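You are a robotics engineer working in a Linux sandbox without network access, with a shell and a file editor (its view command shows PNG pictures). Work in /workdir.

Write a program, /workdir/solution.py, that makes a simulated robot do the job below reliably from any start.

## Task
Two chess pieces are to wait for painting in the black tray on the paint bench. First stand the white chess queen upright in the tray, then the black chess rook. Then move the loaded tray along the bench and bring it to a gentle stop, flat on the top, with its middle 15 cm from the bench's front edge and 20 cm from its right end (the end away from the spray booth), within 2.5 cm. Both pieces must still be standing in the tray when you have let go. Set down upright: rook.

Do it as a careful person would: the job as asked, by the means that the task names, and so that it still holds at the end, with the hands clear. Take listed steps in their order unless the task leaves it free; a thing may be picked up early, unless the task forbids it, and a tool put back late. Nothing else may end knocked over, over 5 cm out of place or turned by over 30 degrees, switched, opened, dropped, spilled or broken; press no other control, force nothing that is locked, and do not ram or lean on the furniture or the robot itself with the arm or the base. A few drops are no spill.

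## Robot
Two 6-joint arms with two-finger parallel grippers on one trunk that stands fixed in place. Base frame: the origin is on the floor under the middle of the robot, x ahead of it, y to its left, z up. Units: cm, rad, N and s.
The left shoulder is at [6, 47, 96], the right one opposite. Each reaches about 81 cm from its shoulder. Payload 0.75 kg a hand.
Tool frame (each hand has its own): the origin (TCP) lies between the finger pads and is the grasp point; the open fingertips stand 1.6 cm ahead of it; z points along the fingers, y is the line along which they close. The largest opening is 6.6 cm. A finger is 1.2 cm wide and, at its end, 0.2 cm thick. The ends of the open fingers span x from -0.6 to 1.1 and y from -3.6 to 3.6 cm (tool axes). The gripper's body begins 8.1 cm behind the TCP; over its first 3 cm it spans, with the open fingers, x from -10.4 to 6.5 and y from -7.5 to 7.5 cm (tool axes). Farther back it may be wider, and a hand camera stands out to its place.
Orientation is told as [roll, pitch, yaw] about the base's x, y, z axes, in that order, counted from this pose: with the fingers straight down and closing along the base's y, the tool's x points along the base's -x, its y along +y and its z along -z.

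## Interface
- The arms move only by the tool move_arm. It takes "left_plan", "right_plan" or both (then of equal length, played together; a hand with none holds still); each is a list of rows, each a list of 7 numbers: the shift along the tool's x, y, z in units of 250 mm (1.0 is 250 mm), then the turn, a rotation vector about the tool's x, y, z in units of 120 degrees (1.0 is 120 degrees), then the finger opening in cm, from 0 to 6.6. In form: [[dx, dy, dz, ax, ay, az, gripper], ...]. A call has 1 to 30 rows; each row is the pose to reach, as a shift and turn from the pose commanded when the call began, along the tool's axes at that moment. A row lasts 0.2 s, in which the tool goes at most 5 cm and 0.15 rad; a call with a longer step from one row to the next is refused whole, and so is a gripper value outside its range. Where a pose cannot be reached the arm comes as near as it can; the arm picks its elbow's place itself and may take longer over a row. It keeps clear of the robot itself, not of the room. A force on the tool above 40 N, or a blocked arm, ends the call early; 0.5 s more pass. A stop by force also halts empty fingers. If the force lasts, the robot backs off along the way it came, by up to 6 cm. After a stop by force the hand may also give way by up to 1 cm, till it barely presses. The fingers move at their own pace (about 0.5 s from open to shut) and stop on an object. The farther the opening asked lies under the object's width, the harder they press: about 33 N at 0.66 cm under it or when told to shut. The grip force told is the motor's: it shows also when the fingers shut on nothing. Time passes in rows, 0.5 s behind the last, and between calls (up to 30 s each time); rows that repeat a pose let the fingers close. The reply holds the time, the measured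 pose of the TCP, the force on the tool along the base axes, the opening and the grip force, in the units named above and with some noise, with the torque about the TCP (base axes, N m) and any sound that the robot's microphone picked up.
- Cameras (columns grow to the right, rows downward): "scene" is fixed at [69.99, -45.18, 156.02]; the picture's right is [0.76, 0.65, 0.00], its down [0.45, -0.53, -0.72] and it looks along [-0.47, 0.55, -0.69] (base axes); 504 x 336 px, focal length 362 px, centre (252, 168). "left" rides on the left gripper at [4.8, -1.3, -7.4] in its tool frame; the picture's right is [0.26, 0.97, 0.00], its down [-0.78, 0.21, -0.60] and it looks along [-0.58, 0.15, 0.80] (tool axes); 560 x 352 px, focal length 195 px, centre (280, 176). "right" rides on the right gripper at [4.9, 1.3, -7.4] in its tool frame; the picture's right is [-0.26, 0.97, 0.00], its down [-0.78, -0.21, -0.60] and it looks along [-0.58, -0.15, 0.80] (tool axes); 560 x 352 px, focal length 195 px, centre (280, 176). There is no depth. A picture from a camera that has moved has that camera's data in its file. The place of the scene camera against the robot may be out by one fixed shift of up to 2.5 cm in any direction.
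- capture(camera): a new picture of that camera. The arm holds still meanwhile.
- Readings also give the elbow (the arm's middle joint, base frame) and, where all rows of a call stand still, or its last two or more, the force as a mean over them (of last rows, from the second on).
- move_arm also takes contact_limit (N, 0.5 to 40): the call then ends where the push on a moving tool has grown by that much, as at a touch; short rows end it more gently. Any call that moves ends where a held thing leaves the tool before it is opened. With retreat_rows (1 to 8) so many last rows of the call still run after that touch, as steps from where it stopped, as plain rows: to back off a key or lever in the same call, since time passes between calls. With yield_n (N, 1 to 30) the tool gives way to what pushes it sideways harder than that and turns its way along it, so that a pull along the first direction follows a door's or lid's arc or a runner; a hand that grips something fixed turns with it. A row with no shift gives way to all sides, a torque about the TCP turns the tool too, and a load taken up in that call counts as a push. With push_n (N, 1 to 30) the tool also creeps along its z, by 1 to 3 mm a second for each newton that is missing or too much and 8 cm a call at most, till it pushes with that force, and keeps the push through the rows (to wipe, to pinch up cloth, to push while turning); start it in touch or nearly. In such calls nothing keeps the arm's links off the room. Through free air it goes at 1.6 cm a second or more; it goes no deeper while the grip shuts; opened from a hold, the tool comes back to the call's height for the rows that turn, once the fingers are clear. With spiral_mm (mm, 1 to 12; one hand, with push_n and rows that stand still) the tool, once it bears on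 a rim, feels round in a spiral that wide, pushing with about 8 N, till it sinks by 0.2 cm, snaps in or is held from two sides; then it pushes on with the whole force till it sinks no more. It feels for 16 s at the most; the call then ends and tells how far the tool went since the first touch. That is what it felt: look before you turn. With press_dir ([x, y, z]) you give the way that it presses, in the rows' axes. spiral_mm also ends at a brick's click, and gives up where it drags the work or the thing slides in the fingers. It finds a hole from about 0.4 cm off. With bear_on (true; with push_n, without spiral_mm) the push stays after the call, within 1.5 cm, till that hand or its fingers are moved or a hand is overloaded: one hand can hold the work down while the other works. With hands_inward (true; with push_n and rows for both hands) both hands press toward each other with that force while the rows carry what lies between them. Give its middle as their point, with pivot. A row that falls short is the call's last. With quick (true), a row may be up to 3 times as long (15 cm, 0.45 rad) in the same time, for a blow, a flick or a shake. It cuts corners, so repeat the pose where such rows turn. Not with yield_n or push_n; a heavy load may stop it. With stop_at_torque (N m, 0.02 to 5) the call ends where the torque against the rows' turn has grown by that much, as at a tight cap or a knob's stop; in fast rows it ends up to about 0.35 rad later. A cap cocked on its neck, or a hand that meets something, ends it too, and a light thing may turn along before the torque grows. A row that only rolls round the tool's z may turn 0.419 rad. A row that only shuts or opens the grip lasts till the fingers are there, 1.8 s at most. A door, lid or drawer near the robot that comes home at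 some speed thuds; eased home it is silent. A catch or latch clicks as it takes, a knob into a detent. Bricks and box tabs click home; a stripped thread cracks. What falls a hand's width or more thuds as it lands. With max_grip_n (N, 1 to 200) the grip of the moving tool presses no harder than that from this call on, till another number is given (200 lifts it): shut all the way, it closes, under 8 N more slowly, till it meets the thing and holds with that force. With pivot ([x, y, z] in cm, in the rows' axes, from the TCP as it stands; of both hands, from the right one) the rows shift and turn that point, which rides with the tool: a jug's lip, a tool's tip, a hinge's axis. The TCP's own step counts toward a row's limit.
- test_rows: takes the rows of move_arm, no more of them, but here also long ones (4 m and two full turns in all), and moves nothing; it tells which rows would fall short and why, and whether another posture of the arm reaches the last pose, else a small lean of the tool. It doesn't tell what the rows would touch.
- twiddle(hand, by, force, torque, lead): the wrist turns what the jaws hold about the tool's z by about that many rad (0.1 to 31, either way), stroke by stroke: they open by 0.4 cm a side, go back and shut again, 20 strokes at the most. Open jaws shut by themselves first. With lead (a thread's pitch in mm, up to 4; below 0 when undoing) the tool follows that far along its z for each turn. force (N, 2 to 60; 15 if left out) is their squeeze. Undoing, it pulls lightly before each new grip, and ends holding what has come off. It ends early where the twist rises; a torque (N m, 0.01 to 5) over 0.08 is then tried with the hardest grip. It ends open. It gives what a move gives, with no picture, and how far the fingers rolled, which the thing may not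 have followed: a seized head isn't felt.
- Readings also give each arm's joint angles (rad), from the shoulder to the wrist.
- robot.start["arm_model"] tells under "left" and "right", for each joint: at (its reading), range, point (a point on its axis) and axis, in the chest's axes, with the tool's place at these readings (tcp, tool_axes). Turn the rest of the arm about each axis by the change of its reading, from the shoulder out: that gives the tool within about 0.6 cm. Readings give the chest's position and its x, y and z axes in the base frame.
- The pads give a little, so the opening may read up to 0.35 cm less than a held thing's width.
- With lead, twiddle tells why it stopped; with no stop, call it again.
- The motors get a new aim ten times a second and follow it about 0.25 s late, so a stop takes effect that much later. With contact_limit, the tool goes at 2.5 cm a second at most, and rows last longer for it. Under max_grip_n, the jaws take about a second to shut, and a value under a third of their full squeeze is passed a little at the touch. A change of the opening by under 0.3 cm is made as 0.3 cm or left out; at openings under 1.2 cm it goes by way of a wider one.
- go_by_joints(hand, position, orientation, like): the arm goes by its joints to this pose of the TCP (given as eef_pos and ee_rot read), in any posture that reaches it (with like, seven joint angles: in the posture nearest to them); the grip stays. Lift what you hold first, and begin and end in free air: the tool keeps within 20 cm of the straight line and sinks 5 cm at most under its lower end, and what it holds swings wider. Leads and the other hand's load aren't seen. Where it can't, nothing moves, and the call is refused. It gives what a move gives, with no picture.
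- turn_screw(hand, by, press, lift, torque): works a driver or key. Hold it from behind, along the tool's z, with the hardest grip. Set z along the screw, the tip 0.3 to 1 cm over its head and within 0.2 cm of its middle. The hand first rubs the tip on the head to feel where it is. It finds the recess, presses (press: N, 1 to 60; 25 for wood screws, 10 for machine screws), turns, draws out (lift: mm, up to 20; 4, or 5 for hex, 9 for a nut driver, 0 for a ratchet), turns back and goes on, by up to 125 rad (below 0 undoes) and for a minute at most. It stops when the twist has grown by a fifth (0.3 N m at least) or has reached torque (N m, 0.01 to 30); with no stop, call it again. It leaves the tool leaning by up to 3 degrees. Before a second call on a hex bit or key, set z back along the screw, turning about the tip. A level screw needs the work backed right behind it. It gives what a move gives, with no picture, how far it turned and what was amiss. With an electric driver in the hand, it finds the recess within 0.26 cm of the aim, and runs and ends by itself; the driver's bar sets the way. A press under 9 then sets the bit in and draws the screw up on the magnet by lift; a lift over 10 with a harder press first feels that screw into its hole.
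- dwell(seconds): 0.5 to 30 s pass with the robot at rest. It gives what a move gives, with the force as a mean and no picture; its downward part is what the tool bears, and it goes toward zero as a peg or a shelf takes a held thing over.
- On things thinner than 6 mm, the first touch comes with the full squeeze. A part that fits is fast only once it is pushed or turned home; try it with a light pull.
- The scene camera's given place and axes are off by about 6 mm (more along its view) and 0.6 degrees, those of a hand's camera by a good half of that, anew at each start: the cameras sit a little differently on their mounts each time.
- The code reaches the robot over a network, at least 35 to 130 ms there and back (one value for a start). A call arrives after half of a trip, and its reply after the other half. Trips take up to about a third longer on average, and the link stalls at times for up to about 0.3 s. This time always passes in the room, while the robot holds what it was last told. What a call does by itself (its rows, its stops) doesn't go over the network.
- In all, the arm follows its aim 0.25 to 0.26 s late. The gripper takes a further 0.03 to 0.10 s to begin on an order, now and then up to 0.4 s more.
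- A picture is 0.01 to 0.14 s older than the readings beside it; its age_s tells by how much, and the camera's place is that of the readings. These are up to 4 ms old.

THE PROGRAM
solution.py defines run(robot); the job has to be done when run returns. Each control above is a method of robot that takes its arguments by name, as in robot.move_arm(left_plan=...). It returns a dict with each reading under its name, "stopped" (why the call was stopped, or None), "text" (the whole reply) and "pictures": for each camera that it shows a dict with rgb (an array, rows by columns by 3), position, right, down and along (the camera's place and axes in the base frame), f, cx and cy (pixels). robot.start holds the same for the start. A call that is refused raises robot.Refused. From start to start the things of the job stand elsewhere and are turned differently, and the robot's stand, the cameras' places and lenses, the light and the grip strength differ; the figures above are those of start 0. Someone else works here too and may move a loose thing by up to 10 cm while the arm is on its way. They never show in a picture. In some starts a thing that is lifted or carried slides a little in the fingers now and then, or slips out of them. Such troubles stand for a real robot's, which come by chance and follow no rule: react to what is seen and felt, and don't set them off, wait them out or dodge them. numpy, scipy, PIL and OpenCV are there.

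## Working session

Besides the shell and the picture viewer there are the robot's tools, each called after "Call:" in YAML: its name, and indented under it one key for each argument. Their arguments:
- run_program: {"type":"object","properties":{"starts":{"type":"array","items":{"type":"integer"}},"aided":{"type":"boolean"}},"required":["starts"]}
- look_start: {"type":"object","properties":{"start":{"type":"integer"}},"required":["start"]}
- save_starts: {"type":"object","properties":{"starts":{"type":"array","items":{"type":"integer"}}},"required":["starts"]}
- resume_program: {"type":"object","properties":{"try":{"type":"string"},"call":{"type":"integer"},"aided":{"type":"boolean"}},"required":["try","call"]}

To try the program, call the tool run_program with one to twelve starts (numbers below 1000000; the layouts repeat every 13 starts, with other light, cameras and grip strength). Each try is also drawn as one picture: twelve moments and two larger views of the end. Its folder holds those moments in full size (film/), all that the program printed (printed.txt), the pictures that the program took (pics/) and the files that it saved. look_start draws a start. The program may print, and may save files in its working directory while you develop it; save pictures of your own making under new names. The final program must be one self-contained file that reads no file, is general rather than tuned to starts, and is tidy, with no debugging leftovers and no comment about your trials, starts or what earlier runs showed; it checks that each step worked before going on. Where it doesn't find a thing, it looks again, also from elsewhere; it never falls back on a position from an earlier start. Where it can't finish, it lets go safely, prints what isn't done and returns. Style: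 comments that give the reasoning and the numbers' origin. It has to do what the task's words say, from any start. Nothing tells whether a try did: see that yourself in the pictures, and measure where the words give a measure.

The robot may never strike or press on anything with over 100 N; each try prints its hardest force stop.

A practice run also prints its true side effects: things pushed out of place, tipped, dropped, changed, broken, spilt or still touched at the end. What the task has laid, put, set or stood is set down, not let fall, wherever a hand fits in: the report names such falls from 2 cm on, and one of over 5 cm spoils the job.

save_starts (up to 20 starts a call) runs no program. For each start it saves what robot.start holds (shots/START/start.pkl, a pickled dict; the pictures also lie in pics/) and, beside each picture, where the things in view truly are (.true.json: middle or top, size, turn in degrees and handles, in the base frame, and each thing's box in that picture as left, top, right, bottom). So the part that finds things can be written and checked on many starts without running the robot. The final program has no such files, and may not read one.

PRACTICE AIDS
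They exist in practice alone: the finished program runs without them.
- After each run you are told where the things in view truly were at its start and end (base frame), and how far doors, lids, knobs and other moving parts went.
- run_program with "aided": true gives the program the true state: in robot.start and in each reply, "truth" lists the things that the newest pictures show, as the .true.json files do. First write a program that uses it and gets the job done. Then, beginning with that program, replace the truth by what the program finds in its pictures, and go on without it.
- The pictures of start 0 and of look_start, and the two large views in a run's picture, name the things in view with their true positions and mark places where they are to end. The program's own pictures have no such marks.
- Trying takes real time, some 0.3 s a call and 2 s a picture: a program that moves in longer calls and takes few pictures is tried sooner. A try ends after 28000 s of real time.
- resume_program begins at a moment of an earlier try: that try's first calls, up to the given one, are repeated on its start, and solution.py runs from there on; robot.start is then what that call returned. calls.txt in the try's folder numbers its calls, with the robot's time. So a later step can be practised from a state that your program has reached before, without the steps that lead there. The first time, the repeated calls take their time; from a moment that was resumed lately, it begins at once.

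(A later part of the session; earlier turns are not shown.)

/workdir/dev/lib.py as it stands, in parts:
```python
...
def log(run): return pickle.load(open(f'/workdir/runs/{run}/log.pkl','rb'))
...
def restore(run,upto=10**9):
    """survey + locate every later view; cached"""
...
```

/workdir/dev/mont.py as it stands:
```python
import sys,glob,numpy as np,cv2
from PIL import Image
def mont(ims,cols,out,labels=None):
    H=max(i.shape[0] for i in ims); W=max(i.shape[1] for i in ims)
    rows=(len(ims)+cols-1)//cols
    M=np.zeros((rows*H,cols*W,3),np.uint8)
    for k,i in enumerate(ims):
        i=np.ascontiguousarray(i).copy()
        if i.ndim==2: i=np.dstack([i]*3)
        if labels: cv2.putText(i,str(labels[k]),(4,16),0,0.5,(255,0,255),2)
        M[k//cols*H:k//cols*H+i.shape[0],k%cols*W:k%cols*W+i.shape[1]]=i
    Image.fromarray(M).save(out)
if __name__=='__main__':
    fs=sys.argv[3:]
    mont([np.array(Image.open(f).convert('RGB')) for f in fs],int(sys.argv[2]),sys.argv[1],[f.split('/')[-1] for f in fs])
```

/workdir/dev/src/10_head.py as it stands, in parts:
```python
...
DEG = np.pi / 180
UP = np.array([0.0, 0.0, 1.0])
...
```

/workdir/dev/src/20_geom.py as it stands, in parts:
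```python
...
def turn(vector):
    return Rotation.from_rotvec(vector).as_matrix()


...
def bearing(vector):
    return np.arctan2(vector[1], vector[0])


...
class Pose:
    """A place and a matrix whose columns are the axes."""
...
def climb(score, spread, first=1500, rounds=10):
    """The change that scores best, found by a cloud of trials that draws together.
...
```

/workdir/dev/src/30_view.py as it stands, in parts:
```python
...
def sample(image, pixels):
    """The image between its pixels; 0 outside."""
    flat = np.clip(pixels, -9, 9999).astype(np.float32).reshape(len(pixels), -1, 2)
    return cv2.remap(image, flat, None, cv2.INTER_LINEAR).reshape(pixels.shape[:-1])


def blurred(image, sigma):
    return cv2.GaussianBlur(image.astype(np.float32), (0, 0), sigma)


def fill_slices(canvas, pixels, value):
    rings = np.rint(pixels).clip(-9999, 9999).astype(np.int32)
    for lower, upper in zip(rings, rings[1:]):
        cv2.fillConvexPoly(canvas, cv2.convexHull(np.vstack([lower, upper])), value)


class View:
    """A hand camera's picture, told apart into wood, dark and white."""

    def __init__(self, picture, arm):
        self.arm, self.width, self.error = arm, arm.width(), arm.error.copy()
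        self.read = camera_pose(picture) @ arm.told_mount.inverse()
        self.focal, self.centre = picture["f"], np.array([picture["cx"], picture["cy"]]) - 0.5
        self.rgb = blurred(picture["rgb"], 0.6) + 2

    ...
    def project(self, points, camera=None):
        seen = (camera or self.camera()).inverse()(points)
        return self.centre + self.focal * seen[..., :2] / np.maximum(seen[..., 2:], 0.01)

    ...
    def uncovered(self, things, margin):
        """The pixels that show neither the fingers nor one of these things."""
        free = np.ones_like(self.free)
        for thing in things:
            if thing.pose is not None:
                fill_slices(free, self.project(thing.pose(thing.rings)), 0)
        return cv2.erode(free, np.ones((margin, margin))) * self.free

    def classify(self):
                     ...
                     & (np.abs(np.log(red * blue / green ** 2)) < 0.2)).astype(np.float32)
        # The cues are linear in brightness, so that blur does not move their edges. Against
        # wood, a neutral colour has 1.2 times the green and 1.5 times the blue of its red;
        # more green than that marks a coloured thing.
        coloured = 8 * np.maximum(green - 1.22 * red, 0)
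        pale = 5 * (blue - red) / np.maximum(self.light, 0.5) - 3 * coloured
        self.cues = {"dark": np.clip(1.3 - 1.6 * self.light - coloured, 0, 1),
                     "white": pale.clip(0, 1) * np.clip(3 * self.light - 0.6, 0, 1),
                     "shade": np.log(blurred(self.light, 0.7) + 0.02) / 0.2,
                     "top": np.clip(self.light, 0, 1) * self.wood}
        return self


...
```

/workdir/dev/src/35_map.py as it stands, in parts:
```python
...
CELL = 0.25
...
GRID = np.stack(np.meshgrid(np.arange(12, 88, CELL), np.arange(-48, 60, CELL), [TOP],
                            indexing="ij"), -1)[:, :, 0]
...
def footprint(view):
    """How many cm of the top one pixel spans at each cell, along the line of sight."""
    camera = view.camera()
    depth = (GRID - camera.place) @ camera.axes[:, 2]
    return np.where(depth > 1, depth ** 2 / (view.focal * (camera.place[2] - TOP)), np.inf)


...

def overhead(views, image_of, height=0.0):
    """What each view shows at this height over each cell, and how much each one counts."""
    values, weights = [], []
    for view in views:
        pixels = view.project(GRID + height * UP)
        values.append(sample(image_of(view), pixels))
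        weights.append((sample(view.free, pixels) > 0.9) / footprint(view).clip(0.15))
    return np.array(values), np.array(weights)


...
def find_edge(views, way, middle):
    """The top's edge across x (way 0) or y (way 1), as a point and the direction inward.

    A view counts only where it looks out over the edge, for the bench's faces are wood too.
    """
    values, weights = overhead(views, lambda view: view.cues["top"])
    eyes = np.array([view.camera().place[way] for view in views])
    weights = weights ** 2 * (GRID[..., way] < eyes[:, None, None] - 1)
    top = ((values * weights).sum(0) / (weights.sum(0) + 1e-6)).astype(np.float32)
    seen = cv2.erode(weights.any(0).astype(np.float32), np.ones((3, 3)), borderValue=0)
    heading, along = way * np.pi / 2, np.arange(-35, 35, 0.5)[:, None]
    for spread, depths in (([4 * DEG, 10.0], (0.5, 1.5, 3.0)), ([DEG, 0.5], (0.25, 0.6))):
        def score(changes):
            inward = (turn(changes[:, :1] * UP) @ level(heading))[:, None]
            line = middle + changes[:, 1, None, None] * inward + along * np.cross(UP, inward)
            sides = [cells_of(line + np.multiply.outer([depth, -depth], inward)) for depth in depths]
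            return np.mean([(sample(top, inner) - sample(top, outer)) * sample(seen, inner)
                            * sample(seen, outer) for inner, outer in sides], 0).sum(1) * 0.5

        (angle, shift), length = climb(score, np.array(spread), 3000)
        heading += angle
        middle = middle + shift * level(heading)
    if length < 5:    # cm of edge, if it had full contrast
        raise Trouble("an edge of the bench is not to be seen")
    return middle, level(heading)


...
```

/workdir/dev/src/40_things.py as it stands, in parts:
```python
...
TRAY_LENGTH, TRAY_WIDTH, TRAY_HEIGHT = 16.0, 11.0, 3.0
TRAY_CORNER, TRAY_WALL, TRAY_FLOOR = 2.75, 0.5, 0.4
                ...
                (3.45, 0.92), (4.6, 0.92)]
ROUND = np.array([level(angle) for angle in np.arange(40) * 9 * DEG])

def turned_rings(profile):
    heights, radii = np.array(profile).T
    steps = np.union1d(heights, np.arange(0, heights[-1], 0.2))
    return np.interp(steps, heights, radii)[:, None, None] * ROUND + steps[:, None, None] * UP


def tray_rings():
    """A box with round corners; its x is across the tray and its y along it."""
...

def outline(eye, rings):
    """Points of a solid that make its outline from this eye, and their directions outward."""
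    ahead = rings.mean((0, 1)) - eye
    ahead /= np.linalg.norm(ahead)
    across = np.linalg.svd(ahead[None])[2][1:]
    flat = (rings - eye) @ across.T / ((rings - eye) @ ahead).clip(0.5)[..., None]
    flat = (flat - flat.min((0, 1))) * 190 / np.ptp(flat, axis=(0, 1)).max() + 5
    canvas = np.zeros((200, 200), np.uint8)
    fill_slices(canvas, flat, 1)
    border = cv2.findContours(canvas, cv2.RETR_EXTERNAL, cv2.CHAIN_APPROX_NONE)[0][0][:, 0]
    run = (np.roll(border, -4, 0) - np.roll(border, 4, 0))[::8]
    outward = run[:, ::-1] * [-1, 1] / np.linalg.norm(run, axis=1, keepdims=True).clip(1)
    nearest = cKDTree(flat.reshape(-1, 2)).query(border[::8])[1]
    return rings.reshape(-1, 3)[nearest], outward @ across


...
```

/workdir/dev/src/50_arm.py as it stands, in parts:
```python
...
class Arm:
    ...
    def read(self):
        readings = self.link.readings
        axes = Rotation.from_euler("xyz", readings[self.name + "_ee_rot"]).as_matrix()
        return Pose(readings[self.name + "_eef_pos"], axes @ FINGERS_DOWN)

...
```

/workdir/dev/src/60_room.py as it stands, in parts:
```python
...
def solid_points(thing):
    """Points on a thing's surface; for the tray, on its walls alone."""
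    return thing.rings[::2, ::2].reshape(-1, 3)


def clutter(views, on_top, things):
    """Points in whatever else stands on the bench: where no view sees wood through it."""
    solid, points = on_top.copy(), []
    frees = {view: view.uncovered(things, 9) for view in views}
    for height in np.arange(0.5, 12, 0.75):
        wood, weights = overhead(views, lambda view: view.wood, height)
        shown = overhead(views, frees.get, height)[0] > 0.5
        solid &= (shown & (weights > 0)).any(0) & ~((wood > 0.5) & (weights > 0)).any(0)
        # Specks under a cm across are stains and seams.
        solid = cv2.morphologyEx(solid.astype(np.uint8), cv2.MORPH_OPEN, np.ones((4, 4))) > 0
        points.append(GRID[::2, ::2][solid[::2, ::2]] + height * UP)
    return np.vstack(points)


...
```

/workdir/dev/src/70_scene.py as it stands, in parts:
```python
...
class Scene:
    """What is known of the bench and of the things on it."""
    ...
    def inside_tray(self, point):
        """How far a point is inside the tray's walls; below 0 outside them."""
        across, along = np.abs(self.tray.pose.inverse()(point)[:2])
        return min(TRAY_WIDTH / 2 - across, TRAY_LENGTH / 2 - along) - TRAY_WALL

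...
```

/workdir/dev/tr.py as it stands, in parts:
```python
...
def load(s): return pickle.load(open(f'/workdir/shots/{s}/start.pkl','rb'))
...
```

View /workdir/dev/m1.png

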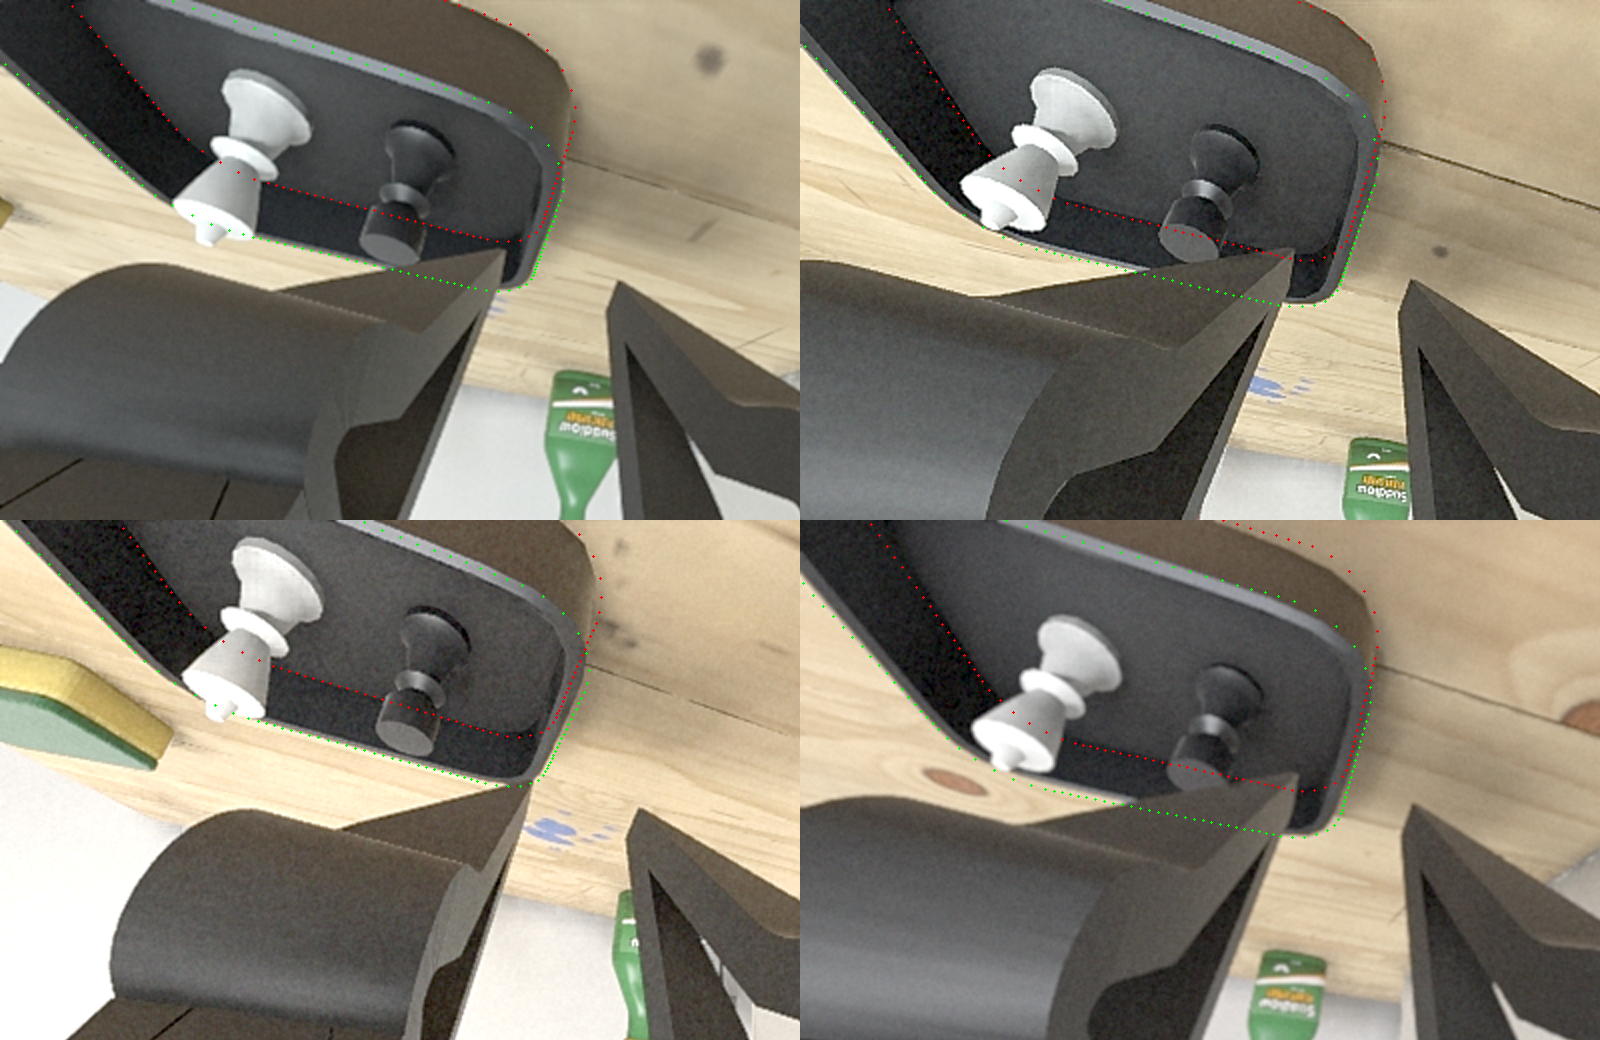

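```bash
cd /workdir/dev; cp -r src src_v1; python - <<'E'
s=open('src/40_things.py').read()
a=s.index('def outline(eye, rings):')
s=s[:a]+'''def facing(eye, points):
    """Two axes across the line of sight to these points, and where they appear on them, in cm."""
    ahead = points.reshape(-1, 3).mean(0) - eye
    distance = np.linalg.norm(ahead)
    across = np.linalg.svd(ahead[None])[2][1:]
    depths = ((points - eye) @ ahead / distance).clip(0.5)
    return across, (points - eye) @ across.T * distance / depths[..., None]


def outline(eye, rings):
    """Points of a solid that make its outline from this eye, and their directions outward."""
    across, flat = facing(eye, rings)
    flat = (flat - flat.min((0, 1))) * 190 / np.ptp(flat, axis=(0, 1)).max() + 5
    canvas = np.zeros((200, 200), np.uint8)
    fill_slices(canvas, flat, 1)
    border = cv2.findContours(canvas, cv2.RETR_EXTERNAL, cv2.CHAIN_APPROX_NONE)[0][0][:, 0]
    run = (np.roll(border, -4, 0) - np.roll(border, 4, 0))[::8]
    outward = run[:, ::-1] * [-1, 1] / np.linalg.norm(run, axis=1, keepdims=True).clip(1)
    nearest = cKDTree(flat.reshape(-1, 2)).query(border[::8])[1]
    return rings.reshape(-1, 3)[nearest], outward @ across


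class Thing:
    """A solid made of rings, with its origin in the middle of its underside."""

    def __init__(self, name, cue, rings):
        self.name, self.cue, self.rings = name, cue, rings
        self.height = rings[-1, 0, 2]
        self.pose = None

    def middle(self, pose=None):
        return (pose or self.pose)(self.height / 2 * UP)

    def edges(self, eye, pose):
        """Points on its edges, their directions outward, and how many make the outline."""
        points, outward = outline(eye, pose(self.rings))
        return points, outward, len(points)

    def by_outline(self, view, pose, blur):
        """Probes on both sides of its edges, and a judge of how far the cue falls between."""
        eye = view.camera().place
        points, outward, length = self.edges(eye, pose)
        # A step of under a pixel and a half would be lost in the picture's own blur.
        step = max(blur, 1.5 * np.linalg.norm(self.middle(pose) - eye) / view.focal)
        probes = points + np.multiply.outer(np.array([-1, -2.6, 1, 2.6]) * step, outward)

        def judge(pixels, free):
            pixels = pixels.reshape(len(pixels), 4, -1, 2)
            values, seen = sample(view.cues[self.cue], pixels), sample(free, pixels).min(1)
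            fall = (values[:, :2] - values[:, 2:]).mean(1)
            return (fall * seen).sum(1) / length, seen[:, :length].mean(1)

        return probes.reshape(-1, 3), judge

    def fit(self, frees, method, pose, spread, shares=(1.0, 0.25, 0.08)):
        """Move the solid until it suits the views best, as judged by `method`.

        `frees` holds each view's usable pixels. `spread` tells how far the solid may be turned
        about, and shifted along, its own heading, the level line across that, and the upright.
        Returns the pose, its mark from 0 to 1, and how many whole sights of it were had.
        """
        axes = turn((bearing(pose.axes[:, 1]) - np.pi / 2) * UP)
        for share in shares:
            middle, sights = self.middle(pose), []
            for view, free in frees.items():
                probes, judge = method(view, pose, 0.2 if share == 1 else 0.1)
                if sample(free, view.project(probes)[None]).any():
                    sights.append((view, view.camera(), probes - middle, judge))
            if not sights:
                return pose, 0.0, 0.0

            def measure(changes):
                turns, shifts = turn(changes[:, :3] @ axes.T), middle + changes[:, 3:] @ axes.T
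                return np.sum([judge(view.project(probes @ turns.transpose(0, 2, 1)
                                                  + shifts[:, None], camera), frees[view])
                               for view, camera, probes, judge in sights], 0)

            change = climb(lambda changes: measure(changes)[0], spread * share, 400, 6)[0]
            turning = turn(axes @ change[:3])
            pose = Pose(middle + axes @ change[3:] + turning @ (pose.place - middle),
                        turning @ pose.axes)
        (total,), (shown,) = measure(change[None])
        return pose, total / max(shown, 0.25), shown


class Tray(Thing):
    def __init__(self):
        super().__init__("tray", "dark", tray_rings())

    def edges(self, eye, pose):
        """A wall seen at a slant mirrors the wood; the black then begins at its rim instead."""
        points, outward, length = super().edges(eye, pose)
        rim, rim_outward = outline(eye, pose(self.rings[[-1, -1]]))
        near = cKDTree(points).query(rim)[0] > 1.0
        return np.vstack([points, rim[near]]), np.vstack([outward, rim_outward[near]]), length


class Piece(Thing):
    """A chess piece; `head` is the height of the middle of its head, where it is gripped."""

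    def __init__(self, name, cue, profile, head):
        super().__init__(name, cue, turned_rings(profile))
        self.head = head
        corners = np.array([(0, 0), *profile, (self.height, 0)])
        line = np.vstack([np.linspace(a, b, int(np.linalg.norm(b - a) / 0.08) + 2)[1:]
                          for a, b in zip(corners, corners[1:])])
        run = np.gradient(line, axis=0)
        run /= np.linalg.norm(run, axis=1, keepdims=True)
        self.skin = (line[:, 1, None, None] * ROUND + line[:, 0, None, None] * UP).reshape(-1, 3)
        self.normals = (run[:, 0, None, None] * ROUND - run[:, 1, None, None] * UP).reshape(-1, 3)

    def upright(self, pose=None):
        return (pose or self.pose).axes[2, 2] > np.cos(15 * DEG)

    def resting(self, floor, heading=0.0, tilt=0.0):
        """The pose in which it touches the floor, with its middle over that point of it."""
        axes = turn(heading * UP) @ turn([0.0, tilt, 0.0])
        place = floor - self.height / 2 * axes[:, 2] * [1, 1, 0]
        return Pose(place - (self.rings @ axes[2]).min() * UP, axes)

    def by_shading(self, view, pose, blur):
        """Probes on and round it, and a judge of how well their brightness suits its shape.

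        Black on the black tray has no outline. But under light from above, faces that look up
        are about 1.6 times as bright as the tray's floor, and upright ones 0.55 times.
        """
        eye, skin, cell = view.camera().place, pose(self.skin), 0.12 + blur / 2
        across, flat = facing(eye, skin)
        cells = np.rint(flat / cell).astype(int).clip(-30, 30) + 35
        nearest = np.full((71, 71), -1)
        order = np.argsort(-np.linalg.norm(skin - eye, axis=1))
        nearest[tuple(cells[order].T)] = order
        on = nearest[nearest >= 0]
        around = cv2.dilate(np.uint8(nearest >= 0), np.ones((5, 5))) > (nearest >= 0)
        probes = np.vstack([skin[on], skin.mean(0) + (np.argwhere(around) - 35) * cell @ across])
        rise = (self.normals[on] @ pose.axes[2]).clip(0)
        due = np.r_[np.log(0.55 + 1.05 * rise ** 2), np.zeros(around.sum())]

        def judge(pixels, free):
            seen = sample(free, pixels)
            one, other = (values - (values * seen).sum(1, keepdims=True)
                          / (seen.sum(1, keepdims=True) + 1e-6)
                          for values in (sample(view.cues["shade"], pixels), due))
            # The 0.1 keeps faint patterns, such as noise and soft shadows, from counting.
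            powers = ((one ** 2 + 0.1 ** 2) * seen).sum(1) * (other ** 2 * seen).sum(1)
            shown = seen.mean(1)
            return (one * other * seen).sum(1) / np.sqrt(powers + 1e-6) * shown, shown

        return probes, judge


def on_bench_spread(degrees, cm):
    return np.array([0, 0, degrees * DEG, cm, cm, 0])


def blobs(frees, cue, height, size, on_top, count):
    """The likeliest places of a thing this many cm across, seen alike by all views."""
    values, weights = overhead(frees, lambda view: view.cues[cue], height)
    weights = np.minimum(weights, 3)
    agreed = np.exp((np.log(values + 0.1) * weights).sum(0) / (weights.sum(0) + 1e-6)) - 0.1
    seen = weights.any(0) & on_top
    inner, outer = (blurred(agreed * seen, cm / CELL) / (blurred(seen, cm / CELL) + 0.05)
                    for cm in (size / 4, size))
    peaks = (inner - outer) * seen
    places = []
    for _ in range(count):
        places.append(GRID[np.unravel_index(peaks.argmax(), peaks.shape)])
        peaks[np.linalg.norm(GRID - places[-1], axis=-1) < size] = -1
    return places
'''
s=s.replace("np.arange(40) * 9 * DEG","np.arange(60) * 6 * DEG")
open('src/40_things.py','w').write(s)

s=open('src/35_map.py').read()
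s=s.replace('''def overhead(views, image_of, height=0.0):
    """What each view shows at this height over each cell, and how much each one counts."""
    values, weights = [], []
    for view in views:
        pixels = view.project(GRID + height * UP)
        values.append(sample(image_of(view), pixels))
        weights.append((sample(view.free, pixels) > 0.9) / footprint(view).clip(0.15))''','''def overhead(frees, image_of, height=0.0):
    """What each view shows at this height over each cell, and how much each one counts.

    `frees` holds each view's usable pixels.
    """
    values, weights = [], []
    for view, free in frees.items():
        pixels = view.project(GRID + height * UP)
        values.append(sample(image_of(view), pixels))
        weights.append((sample(free, pixels) > 0.9) / footprint(view).clip(0.15))''')
s=s.replace('''overhead(views, lambda view: view.cues["top"])''','''overhead({view: view.free for view in views}, lambda view: view.cues["top"])''')
open('src/35_map.py','w').write(s)

s=open('src/60_room.py').read()
s=s.replace('''overhead(views, lambda view: view.wood, height)''','''overhead(wholes, lambda view: view.wood, height)''').replace("overhead(views, frees.get","overhead(wholes, frees.get").replace("    frees = {view: view.uncovered(things, 9) for view in views}\n","    wholes = {view: view.free for view in views}\n    frees = {view: view.uncovered(things, 9) for view in views}\n")
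s=s.replace("thing.rings[::2, ::2]","thing.rings[::2, ::3]")
open('src/60_room.py','w').write(s)

s=open('src/30_view.py').read()
s=s.replace('''"shade": np.log(blurred(self.light, 0.7) + 0.02) / 0.2,''','''"shade": np.log(self.light.clip(0, SHADE_CLIP) + 0.02),''')
s=s.replace("class View:","SHADE_CLIP = 0.4\n\n\nclass View:")
open('src/30_view.py','w').write(s)
E
cat > c5.py <<'E'
from lib import *
rows=[]
for d in sorted(glob.glob('/workdir/runs/01[01]*')):
    run=d.split('/')[-1]
    N=open(d+'/notes.txt').read().splitlines()
    L,sc,V,S=restore(run)
    for i,v in V.items():
        T=v.truth
        if 'resin vat' not in T or 'printed rook' not in T or 'printed queen' not in T: continue
        tr=np.array(T['resin vat']['centre']); q=np.array(T['printed queen']['centre']); r=np.array(T['printed rook']['centre'])
        if np.linalg.norm(v.camera().place-tr)>34 or v.width<2.5: continue
        if abs(q[2]-93.3)>.1: continue
        v.cam=v.camera()
        rows.append((run,i,v.raw,v.light,v.free,v.cam.place,v.cam.axes,v.focal,v.centre,tr,T['resin vat']['yaw'],q,r))
pickle.dump(rows,open('/tmp/trayviews.pkl','wb')); print(len(rows))
E
time python c5.py
```

```text
213
real	3m8.065s
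user	3m19.878s
sys	0m6.899s
```

```bash
cd /workdir/dev; cat > c6.py <<'E'
from lib import *
import random
rows=pickle.load(open('/tmp/trayviews.pkl','rb'))
class FV(View):
    def __init__(s,r):
        s.raw,s.light,s.free=r[2:5]; s.cam=Pose(r[5],r[6]); s.focal,s.centre=r[7:9]
        s.cues={'shade':np.log(s.light.clip(0,SHADE_CLIP)+0.02)}
    def camera(s): return s.cam
sc=Scene(); random.seed(1); out=[]
for r in rows[::int(sys.argv[1])]:
    v=FV(r); tr,yaw,q,rk=r[9:]
    sc.tray.pose=Pose([tr[0],tr[1],90],turn((yaw-90)*DEG*UP)); sc.queen.pose=Pose([q[0],q[1],90.4])
    fr={v:v.uncovered([sc.queen],5)}
    fl=np.median(sample(v.light,v.project(sc.tray.pose([[x,y,.4] for x in(-2,0,2) for y in(-4,-2,0,2,4)]))[None]))
    intray=abs(rk[2]-92.7)<.1; s=f'{r[0][4:]:8s}{r[1]:4d} d{np.linalg.norm(v.cam.place-tr):3.0f} fl {fl:.2f} '
    if intray:
        p,m,sh=sc.rook.fit(fr,sc.rook.by_shading,Pose([rk[0],rk[1],90.4]),on_bench_spread(0,.6))
        s+=f'POS {m:.2f} sh {sh:.2f} e {np.linalg.norm((p.place-rk)[:2]):.1f} '
    neg=[];ly=[]
    for x in(-2,2):
        for y in(-4.5,0,4.5):
            f=sc.tray.pose([x,y,.4])
            p,m,sh=sc.rook.fit(fr,sc.rook.by_shading,Pose(f),on_bench_spread(0,1.2))
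            if np.linalg.norm((p.place-rk)[:2])>1 and sh>.6 and sc.inside_tray(p.place)>1: neg.append(m)
            p,m,sh=sc.rook.fit(fr,sc.rook.by_shading,sc.rook.resting(f,random.random()*6.28,95*DEG),on_bench_spread(40,1.2))
            if sh>.6 and sc.inside_tray(sc.rook.middle(p))>1: ly.append(m)
    print(s,f'neg {max(neg,default=0):.2f} lying {max(ly,default=0):.2f}')
E
time python c6.py 5
```

```text
start1    43 d 16 fl 0.19  neg 0.51 lying 0.23
start1    87 d 12 fl 0.27 POS 0.43 sh 0.45 e 0.3  neg 0.00 lying 0.44
start11   61 d 19 fl 0.23 POS 0.56 sh 1.00 e 0.2  neg 0.50 lying 0.22
start12   62 d 34 fl 0.22  neg 0.38 lying 0.00
start12   89 d 12 fl 0.27 POS 0.40 sh 0.52 e 2.1  neg 0.52 lying 0.30
start13   60 d 18 fl 0.23 POS 0.57 sh 1.00 e 0.2  neg 0.52 lying 0.30
start2    45 d 27 fl 0.00  neg 0.00 lying 0.00
start2    69 d 12 fl 0.28 POS 0.51 sh 0.49 e 0.3  neg 0.00 lying 0.31
start2    86 d 24 fl 0.00 POS 0.00 sh 0.00 e 0.0  neg 0.00 lying 0.34
start3    46 d 22 fl 0.00  neg 0.00 lying 0.52
start3    75 d 16 fl 0.26 POS 0.53 sh 0.80 e 0.4  neg 0.40 lying 0.04
start4    80 d 21 fl 0.14  neg 0.59 lying 0.27
start4   103 d 12 fl 0.21 POS 0.45 sh 0.54 e 1.9  neg 0.00 lying 0.60
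start4   139 d 12 fl 0.21 POS 0.45 sh 0.50 e 1.7  neg 0.00 lying 0.27
start5    42 d 17 fl 0.21  neg 0.56 lying 0.29
start5    69 d 12 fl 0.27 POS 0.45 sh 0.64 e 2.6  neg 0.45 lying 0.34
start6    62 d 18 fl 0.24 POS 0.60 sh 1.00 e 0.2  neg 0.58 lying 0.29
start7    64 d 32 fl 0.00  neg 0.00 lying 0.00
start7    95 d 17 fl 0.25 POS 0.54 sh 0.63 e 0.2  neg 0.37 lying 0.38
start8    60 d 30 fl 0.19  neg 0.57 lying 0.00
start8    99 d 18 fl 0.23 POS 0.59 sh 1.00 e 0.2  neg 0.51 lying 0.27
start9    48 d 19 fl 0.00  neg 0.00 lying 0.00
start14   41 d 16 fl 0.16  neg 0.52 lying 0.26
start14   86 d 11 fl 0.26 POS 0.45 sh 0.55 e 1.7  neg 0.00 lying 0.13
start15   61 d 19 fl 0.24 POS 0.58 sh 1.00 e 0.3  neg 0.33 lying 0.51
start16   46 d 21 fl 0.00  neg 0.00 lying 0.21
start16   66 d 28 fl 0.28  neg 0.55 lying 0.43
start16  103 d 12 fl 0.32 POS 0.41 sh 0.47 e 0.5  neg 0.46 lying 0.02
start17   70 d 26 fl 0.00  neg 0.00 lying 0.00
start18   48 d 15 fl 0.00  neg 0.00 lying 0.00
start18   79 d 19 fl 0.28 POS 0.56 sh 1.00 e 0.2  neg 0.52 lying 0.35
start19   67 d 18 fl 0.26 POS 0.52 sh 0.79 e 0.2  neg 0.45 lying 0.30
start20   64 d 33 fl 0.00  neg 0.00 lying 0.00
start20   94 d 17 fl 0.24 POS 0.39 sh 0.72 e 1.7  neg 0.42 lying 0.20
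start20  112 d 21 fl 0.27 POS 0.49 sh 1.00 e 0.4  neg 0.53 lying 0.41
start21   64 d 18 fl 0.23 POS 0.60 sh 1.00 e 0.3  neg 0.52 lying 0.22
start22   49 d 19 fl 0.00  neg 0.00 lying 0.00
start23   42 d 16 fl 0.13  neg 0.56 lying 0.23
start23   66 d 11 fl 0.21 POS 0.43 sh 0.50 e 1.5  neg 0.51 lying 0.32
start24   61 d 18 fl 0.21 POS 0.59 sh 0.98 e 0.3  neg 0.31 lying 0.39
start25   59 d 33 fl 0.23  neg 0.42 lying 0.00
start25   78 d 23 fl 0.25  neg 0.38 lying 0.29
start25  117 d 18 fl 0.25 POS 0.56 sh 1.00 e 0.4  neg 0.53 lying 0.38
real	0m47.705s
user	0m44.235s
sys	0m4.894s
```

```bash
cd /workdir/dev; python - <<'E'
s=open('src/40_things.py').read()
s=s.replace('''        return np.vstack([points, rim[near]]), np.vstack([outward, rim_outward[near]]), length
''','''        return np.vstack([points, rim[near]]), np.vstack([outward, rim_outward[near]]), length

    def floor_pixels(self, view):
        """Where a view looks through the opening on to the floor, 0.4 cm clear of the walls."""
        inset = 1 - 2 * (TRAY_WALL + 0.4) / np.array([TRAY_WIDTH, TRAY_LENGTH, np.inf])
        masks = np.zeros((2, *view.free.shape), np.uint8)
        for mask, ring in zip(masks, self.rings[[1, -1]] * inset):
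            fill_slices(mask, view.project(self.pose([ring, ring])), 1)
        return masks.min(0)
''')
open('src/40_things.py','w').write(s)
s=open('c6.py').read()
s=s.replace("fr={v:v.uncovered([sc.queen],5)}","fr={v:v.uncovered([sc.queen],5)*sc.tray.floor_pixels(v)}")
s=s.replace("    if np.linalg.norm","    if np.linalg.norm").replace("and sh>.6 and","and sh>.4 and").replace("if sh>.6 and","if sh>.4 and")
s=s.replace("    intray=","    if fl==0 or np.linalg.norm(v.cam.place-tr)<14: continue\n    intray=")
s=s.replace("        s+=f'POS","""        if m>.5 and sh>.7:
            pr,_=sc.rook.by_shading(v,p,.1); k=cKDTree(p(sc.rook.skin)).query(pr); on=k[0]<1e-6; nn=sc.rook.normals[k[1]]; val=sample(v.cues['shade'],v.project(pr)[None])[0]; se=sample(fr[v],v.project(pr)[None])[0]>.9
            val=val-np.median(val[~on&se]); out.append(np.c_[nn[:,2],sc.rook.skin[k[1],2],val][on&se])
        s+=f'POS""")
s+="""
o=np.vstack(out)
for lo,hi in[(-1,-.2),(-.2,.1),(.1,.3),(.3,.5),(.5,.7),(.7,.9),(.9,1.1)]:
    for zl,zh in((0,1),(1,3.2),(3.2,5)):
        k=(o[:,0]>=lo)&(o[:,0]<hi)&(o[:,1]>=zl)&(o[:,1]<zh)
        if k.sum()>30: print(lo,hi,zl,k.sum(),o[k,2].mean().round(2),o[k,2].std().round(2))
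"""
open('c6.py','w').write(s)
E
time python c6.py 4
```

```text
start1    43 d 16 fl 0.19  neg 0.39 lying 0.30
start1    84 d 18 fl 0.27 POS 0.48 sh 0.63 e 0.2  neg 0.00 lying 0.43
start13   72 d 17 fl 0.23 POS 0.50 sh 0.59 e 0.1  neg 0.37 lying 0.35
start2    61 d 18 fl 0.24 POS 0.61 sh 0.76 e 0.3  neg 0.00 lying 0.61
start2    72 d 18 fl 0.22 POS 0.48 sh 0.64 e 0.3  neg 0.00 lying 0.40
start3    43 d 16 fl 0.22  neg 0.33 lying 0.33
start3    65 d 18 fl 0.23 POS 0.38 sh 0.67 e 0.3  neg 0.00 lying 0.32
start4   137 d 17 fl 0.37 POS 0.32 sh 0.54 e 0.5  neg 0.35 lying 0.34
start4   154 d 26 fl 0.22 POS 0.55 sh 0.95 e 0.1  neg 0.23 lying 0.49
start5    76 d 17 fl 0.25 POS 0.51 sh 0.74 e 0.2  neg 0.38 lying 0.31
start6    62 d 18 fl 0.24 POS 0.65 sh 0.93 e 0.2  neg 0.42 lying 0.53
start7    43 d 17 fl 0.20  neg 0.32 lying 0.23
start7    83 d 18 fl 0.25 POS 0.32 sh 0.65 e 0.4  neg 0.36 lying 0.38
start8    45 d 29 fl 0.14  neg 0.00 lying 0.22
start8    63 d 28 fl 0.23  neg 0.32 lying 0.37
start8    99 d 18 fl 0.23 POS 0.38 sh 0.56 e 1.8  neg 0.25 lying 0.33
start14   95 d 16 fl 0.26 POS 0.49 sh 0.65 e 0.5  neg 0.30 lying 0.31
start15   61 d 19 fl 0.24 POS 0.59 sh 0.77 e 0.3  neg 0.00 lying 0.63
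start16   43 d 16 fl 0.23  neg 0.33 lying 0.19
start16  110 d 18 fl 0.24 POS 0.45 sh 0.58 e 0.4  neg 0.00 lying 0.34
start21   46 d 29 fl 0.17  neg 0.00 lying 0.00
start22   78 d 18 fl 0.26 POS 0.47 sh 0.59 e 0.4  neg 0.31 lying 0.34
start23   61 d 18 fl 0.13 POS 0.58 sh 0.90 e 0.3  neg 0.00 lying 0.60
start24   42 d 16 fl 0.23  neg 0.33 lying 0.26
start24   64 d 18 fl 0.23 POS 0.45 sh 0.63 e 0.3  neg 0.00 lying 0.26
start25   59 d 33 fl 0.23  neg 0.00 lying 0.00
start25   75 d 33 fl 0.16  neg 0.31 lying 0.27
start25  126 d 17 fl 0.24 POS 0.59 sh 0.80 e 0.3  neg 0.30 lying 0.38
-1 -0.2 1 99 -0.11 0.61
-1 -0.2 3.2 59 -0.6 0.42
-0.2 0.1 0 84 -0.56 0.45
-0.2 0.1 3.2 420 -0.54 0.33
0.1 0.3 0 88 -0.4 0.23
0.1 0.3 1 389 -0.46 0.35
0.3 0.5 0 100 -0.43 0.39
0.5 0.7 0 402 -0.21 0.34
0.7 0.9 1 150 0.18 0.45
0.7 0.9 3.2 90 0.09 0.31
0.9 1.1 3.2 242 0.41 0.17
real	0m38.591s
user	0m35.729s
sys	0m4.110s
```

```bash
cd /workdir/dev; cat > c7.py <<'E'
exec(open('c6.py').read().split("sc=Scene()")[0])
sc=Scene(); ims=[]
for r in rows:
    if (r[0][4:],r[1]) not in [('start1',84),('start2',61),('start3',65),('start4',154),('start6',62),('start7',83),('start23',61),('start25',126)]: continue
    v=FV(r); tr,yaw,q,rk=r[9:]
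    sc.tray.pose=Pose([tr[0],tr[1],90],turn((yaw-90)*DEG*UP)); sc.queen.pose=Pose([q[0],q[1],90.4])
    fr={v:v.uncovered([sc.queen],5)*sc.tray.floor_pixels(v)}
    p,m,sh=sc.rook.fit(fr,sc.rook.by_shading,Pose([rk[0],rk[1],90.4]),on_bench_spread(0,.3))
    c=v.project(sc.rook.middle(p)); Z=5; H=36
    M=np.array([[Z,0,H*Z-c[0]*Z],[0,Z,H*Z-c[1]*Z]]); im=cv2.warpAffine(v.light,M,(2*H*Z,2*H*Z),flags=cv2.INTER_CUBIC)
    f=cv2.warpAffine(fr[v].astype('f4'),M,(2*H*Z,2*H*Z))
    o=np.dstack([u8(im/.5)]*3); o[f<.5,0]//=2
    t=np.full_like(o,110); sk=p(sc.rook.skin); order=np.argsort(-np.linalg.norm(sk-v.cam.place,axis=1))
    for k in order:
        b=int(110*(.55+1.05*max(sc.rook.normals[k,2],0)**2)); cv2.circle(t,tuple(np.rint((v.project(sk[k])-c)*Z+H*Z).astype(int)),3,(b,b,b),-1)
    ims+= [o,t]
mont(ims,4,'m1.png')
E
python c7.py
```

```text
(no output)
```

View /workdir/dev/m1.png

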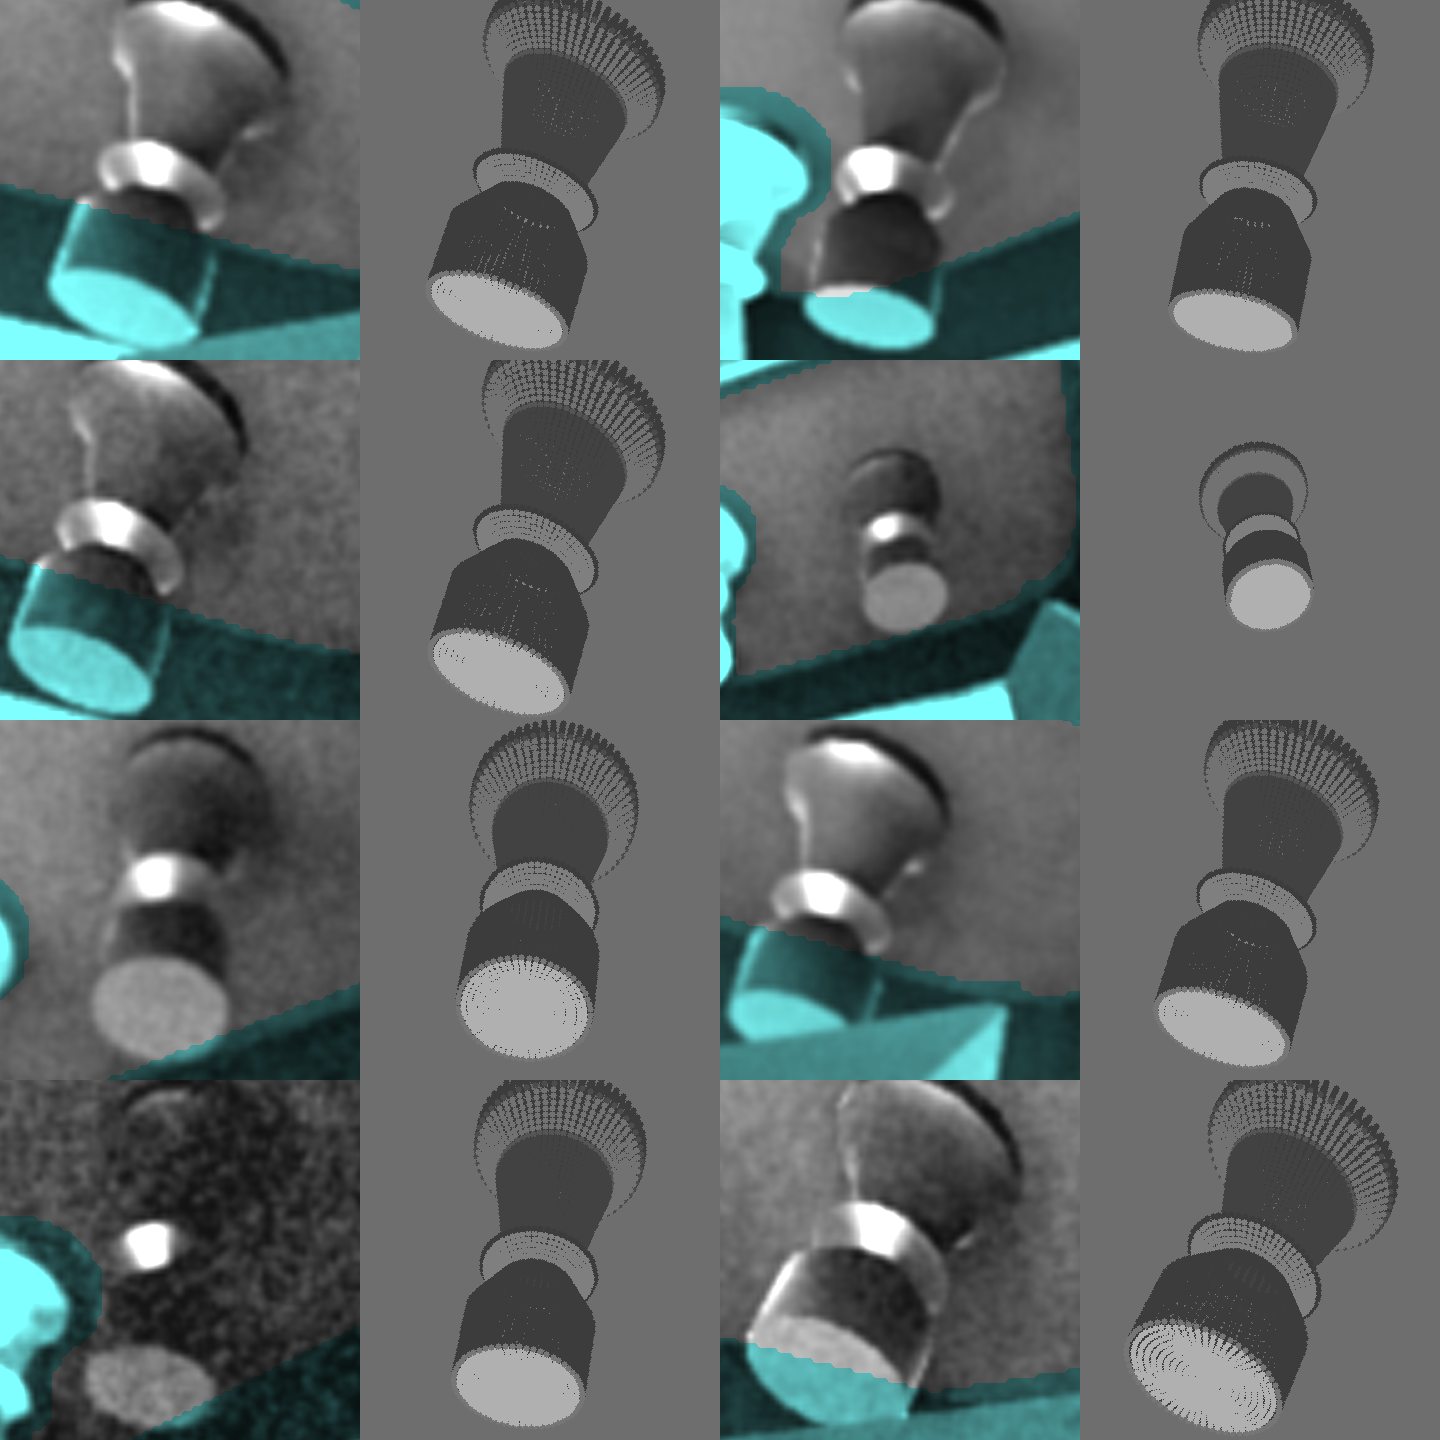

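```bash
cd /workdir/dev; cat > c8.py <<'E'
exec(open('c6.py').read().split("sc=Scene()")[0])
sc=Scene(); X=[];Y=[]
for r in rows:
    v=FV(r); tr,yaw,q,rk=r[9:]
    if abs(rk[2]-92.7)>.1 or not 14<np.linalg.norm(v.cam.place-tr)<27: continue
    sc.tray.pose=Pose([tr[0],tr[1],90],turn((yaw-90)*DEG*UP)); sc.queen.pose=Pose([q[0],q[1],90.4])
    fr={v:v.uncovered([sc.queen],5)*sc.tray.floor_pixels(v)}
    p,m,sh=sc.rook.fit(fr,sc.rook.by_shading,Pose([rk[0],rk[1],90.4]),on_bench_spread(0,.25))
    if m<.4 or sh<.55 or np.linalg.norm((p.place-rk)[:2])>.6: continue
    pr,_=sc.rook.by_shading(v,p,.1); k=cKDTree(p(sc.rook.skin)).query(pr); on=k[0]<1e-6; n=sc.rook.normals[k[1]]
    px=v.project(pr)[None]; val=np.log(sample(v.light,px)[0]+.02); se=sample(fr[v],px)[0]>.9; se2=sample(v.uncovered([sc.queen],5),px)[0]>.9
    val=np.minimum(val-np.median(val[~on&se]),.8)
    e=v.cam.place-pr; e/=np.linalg.norm(e,axis=1)[:,None]; c=(e*n).sum(1); rz=2*c*n[:,2]-e[:,2]
    X.append(np.c_[n[:,2],rz,c,pr[:,2]-90][on&se2]); Y.append(val[on&se2])
print(len(X)); X=np.vstack(X); Y=np.concatenate(Y); nz,rz,c,z=X.T; one=np.ones_like(z)
print('var',Y.std(),(c<0).mean())
for nm,F in {'nz':[one,nz.clip(0)**2],'rz':[one,rz],'rz+':[one,rz.clip(0)],'rz,f':[one,rz,(1-c.clip(0))**2],'rz+,f':[one,rz.clip(0),(1-c.clip(0))**2],'rz+,f,z':[one,rz.clip(0),(1-c.clip(0))**2,z],'all':[one,rz,rz.clip(0),rz.clip(0)**6,nz,nz.clip(0),(1-c.clip(0))**2,z]}.items():
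    F=np.array(F).T; w=np.linalg.lstsq(F,Y,rcond=None)[0]; print(nm,w,(Y-F@w).std().round(3))
E
python c8.py
```

```text
69
var 0.5096422 0.02111555498215284
nz [-0.46  0.91] 0.39
rz [-0.13  0.5 ] 0.42
rz+ [-0.38  0.96] 0.418
rz,f [-0.28  0.67  0.89] 0.379
rz+,f [-0.56  1.16  0.69] 0.392
rz+,f,z [-0.63  1.11  0.66  0.03] 0.389
all [-0.6   0.34  0.36 -0.55  0.26  0.    0.81  0.05] 0.363
```

```bash
cd /workdir/dev; sed -i "s/for nm,F in {.*}.items():/for nm,F in {'a':[one,rz,nz.clip(0),(1-c.clip(0))**2],'b':[one,nz,c],'c':[one,nz,rz,c],'d':[one,nz.clip(0),c]}.items():/" c8.py; python c8.py
```

```text
69
var 0.5096422 0.02111555498215284
a [-0.43  0.44  0.36  0.78] 0.376
b [-0.12  0.81 -0.57] 0.398
c [ 0.37  0.17  0.6  -0.86] 0.371
d [-0.28  0.93 -0.44] 0.387
```

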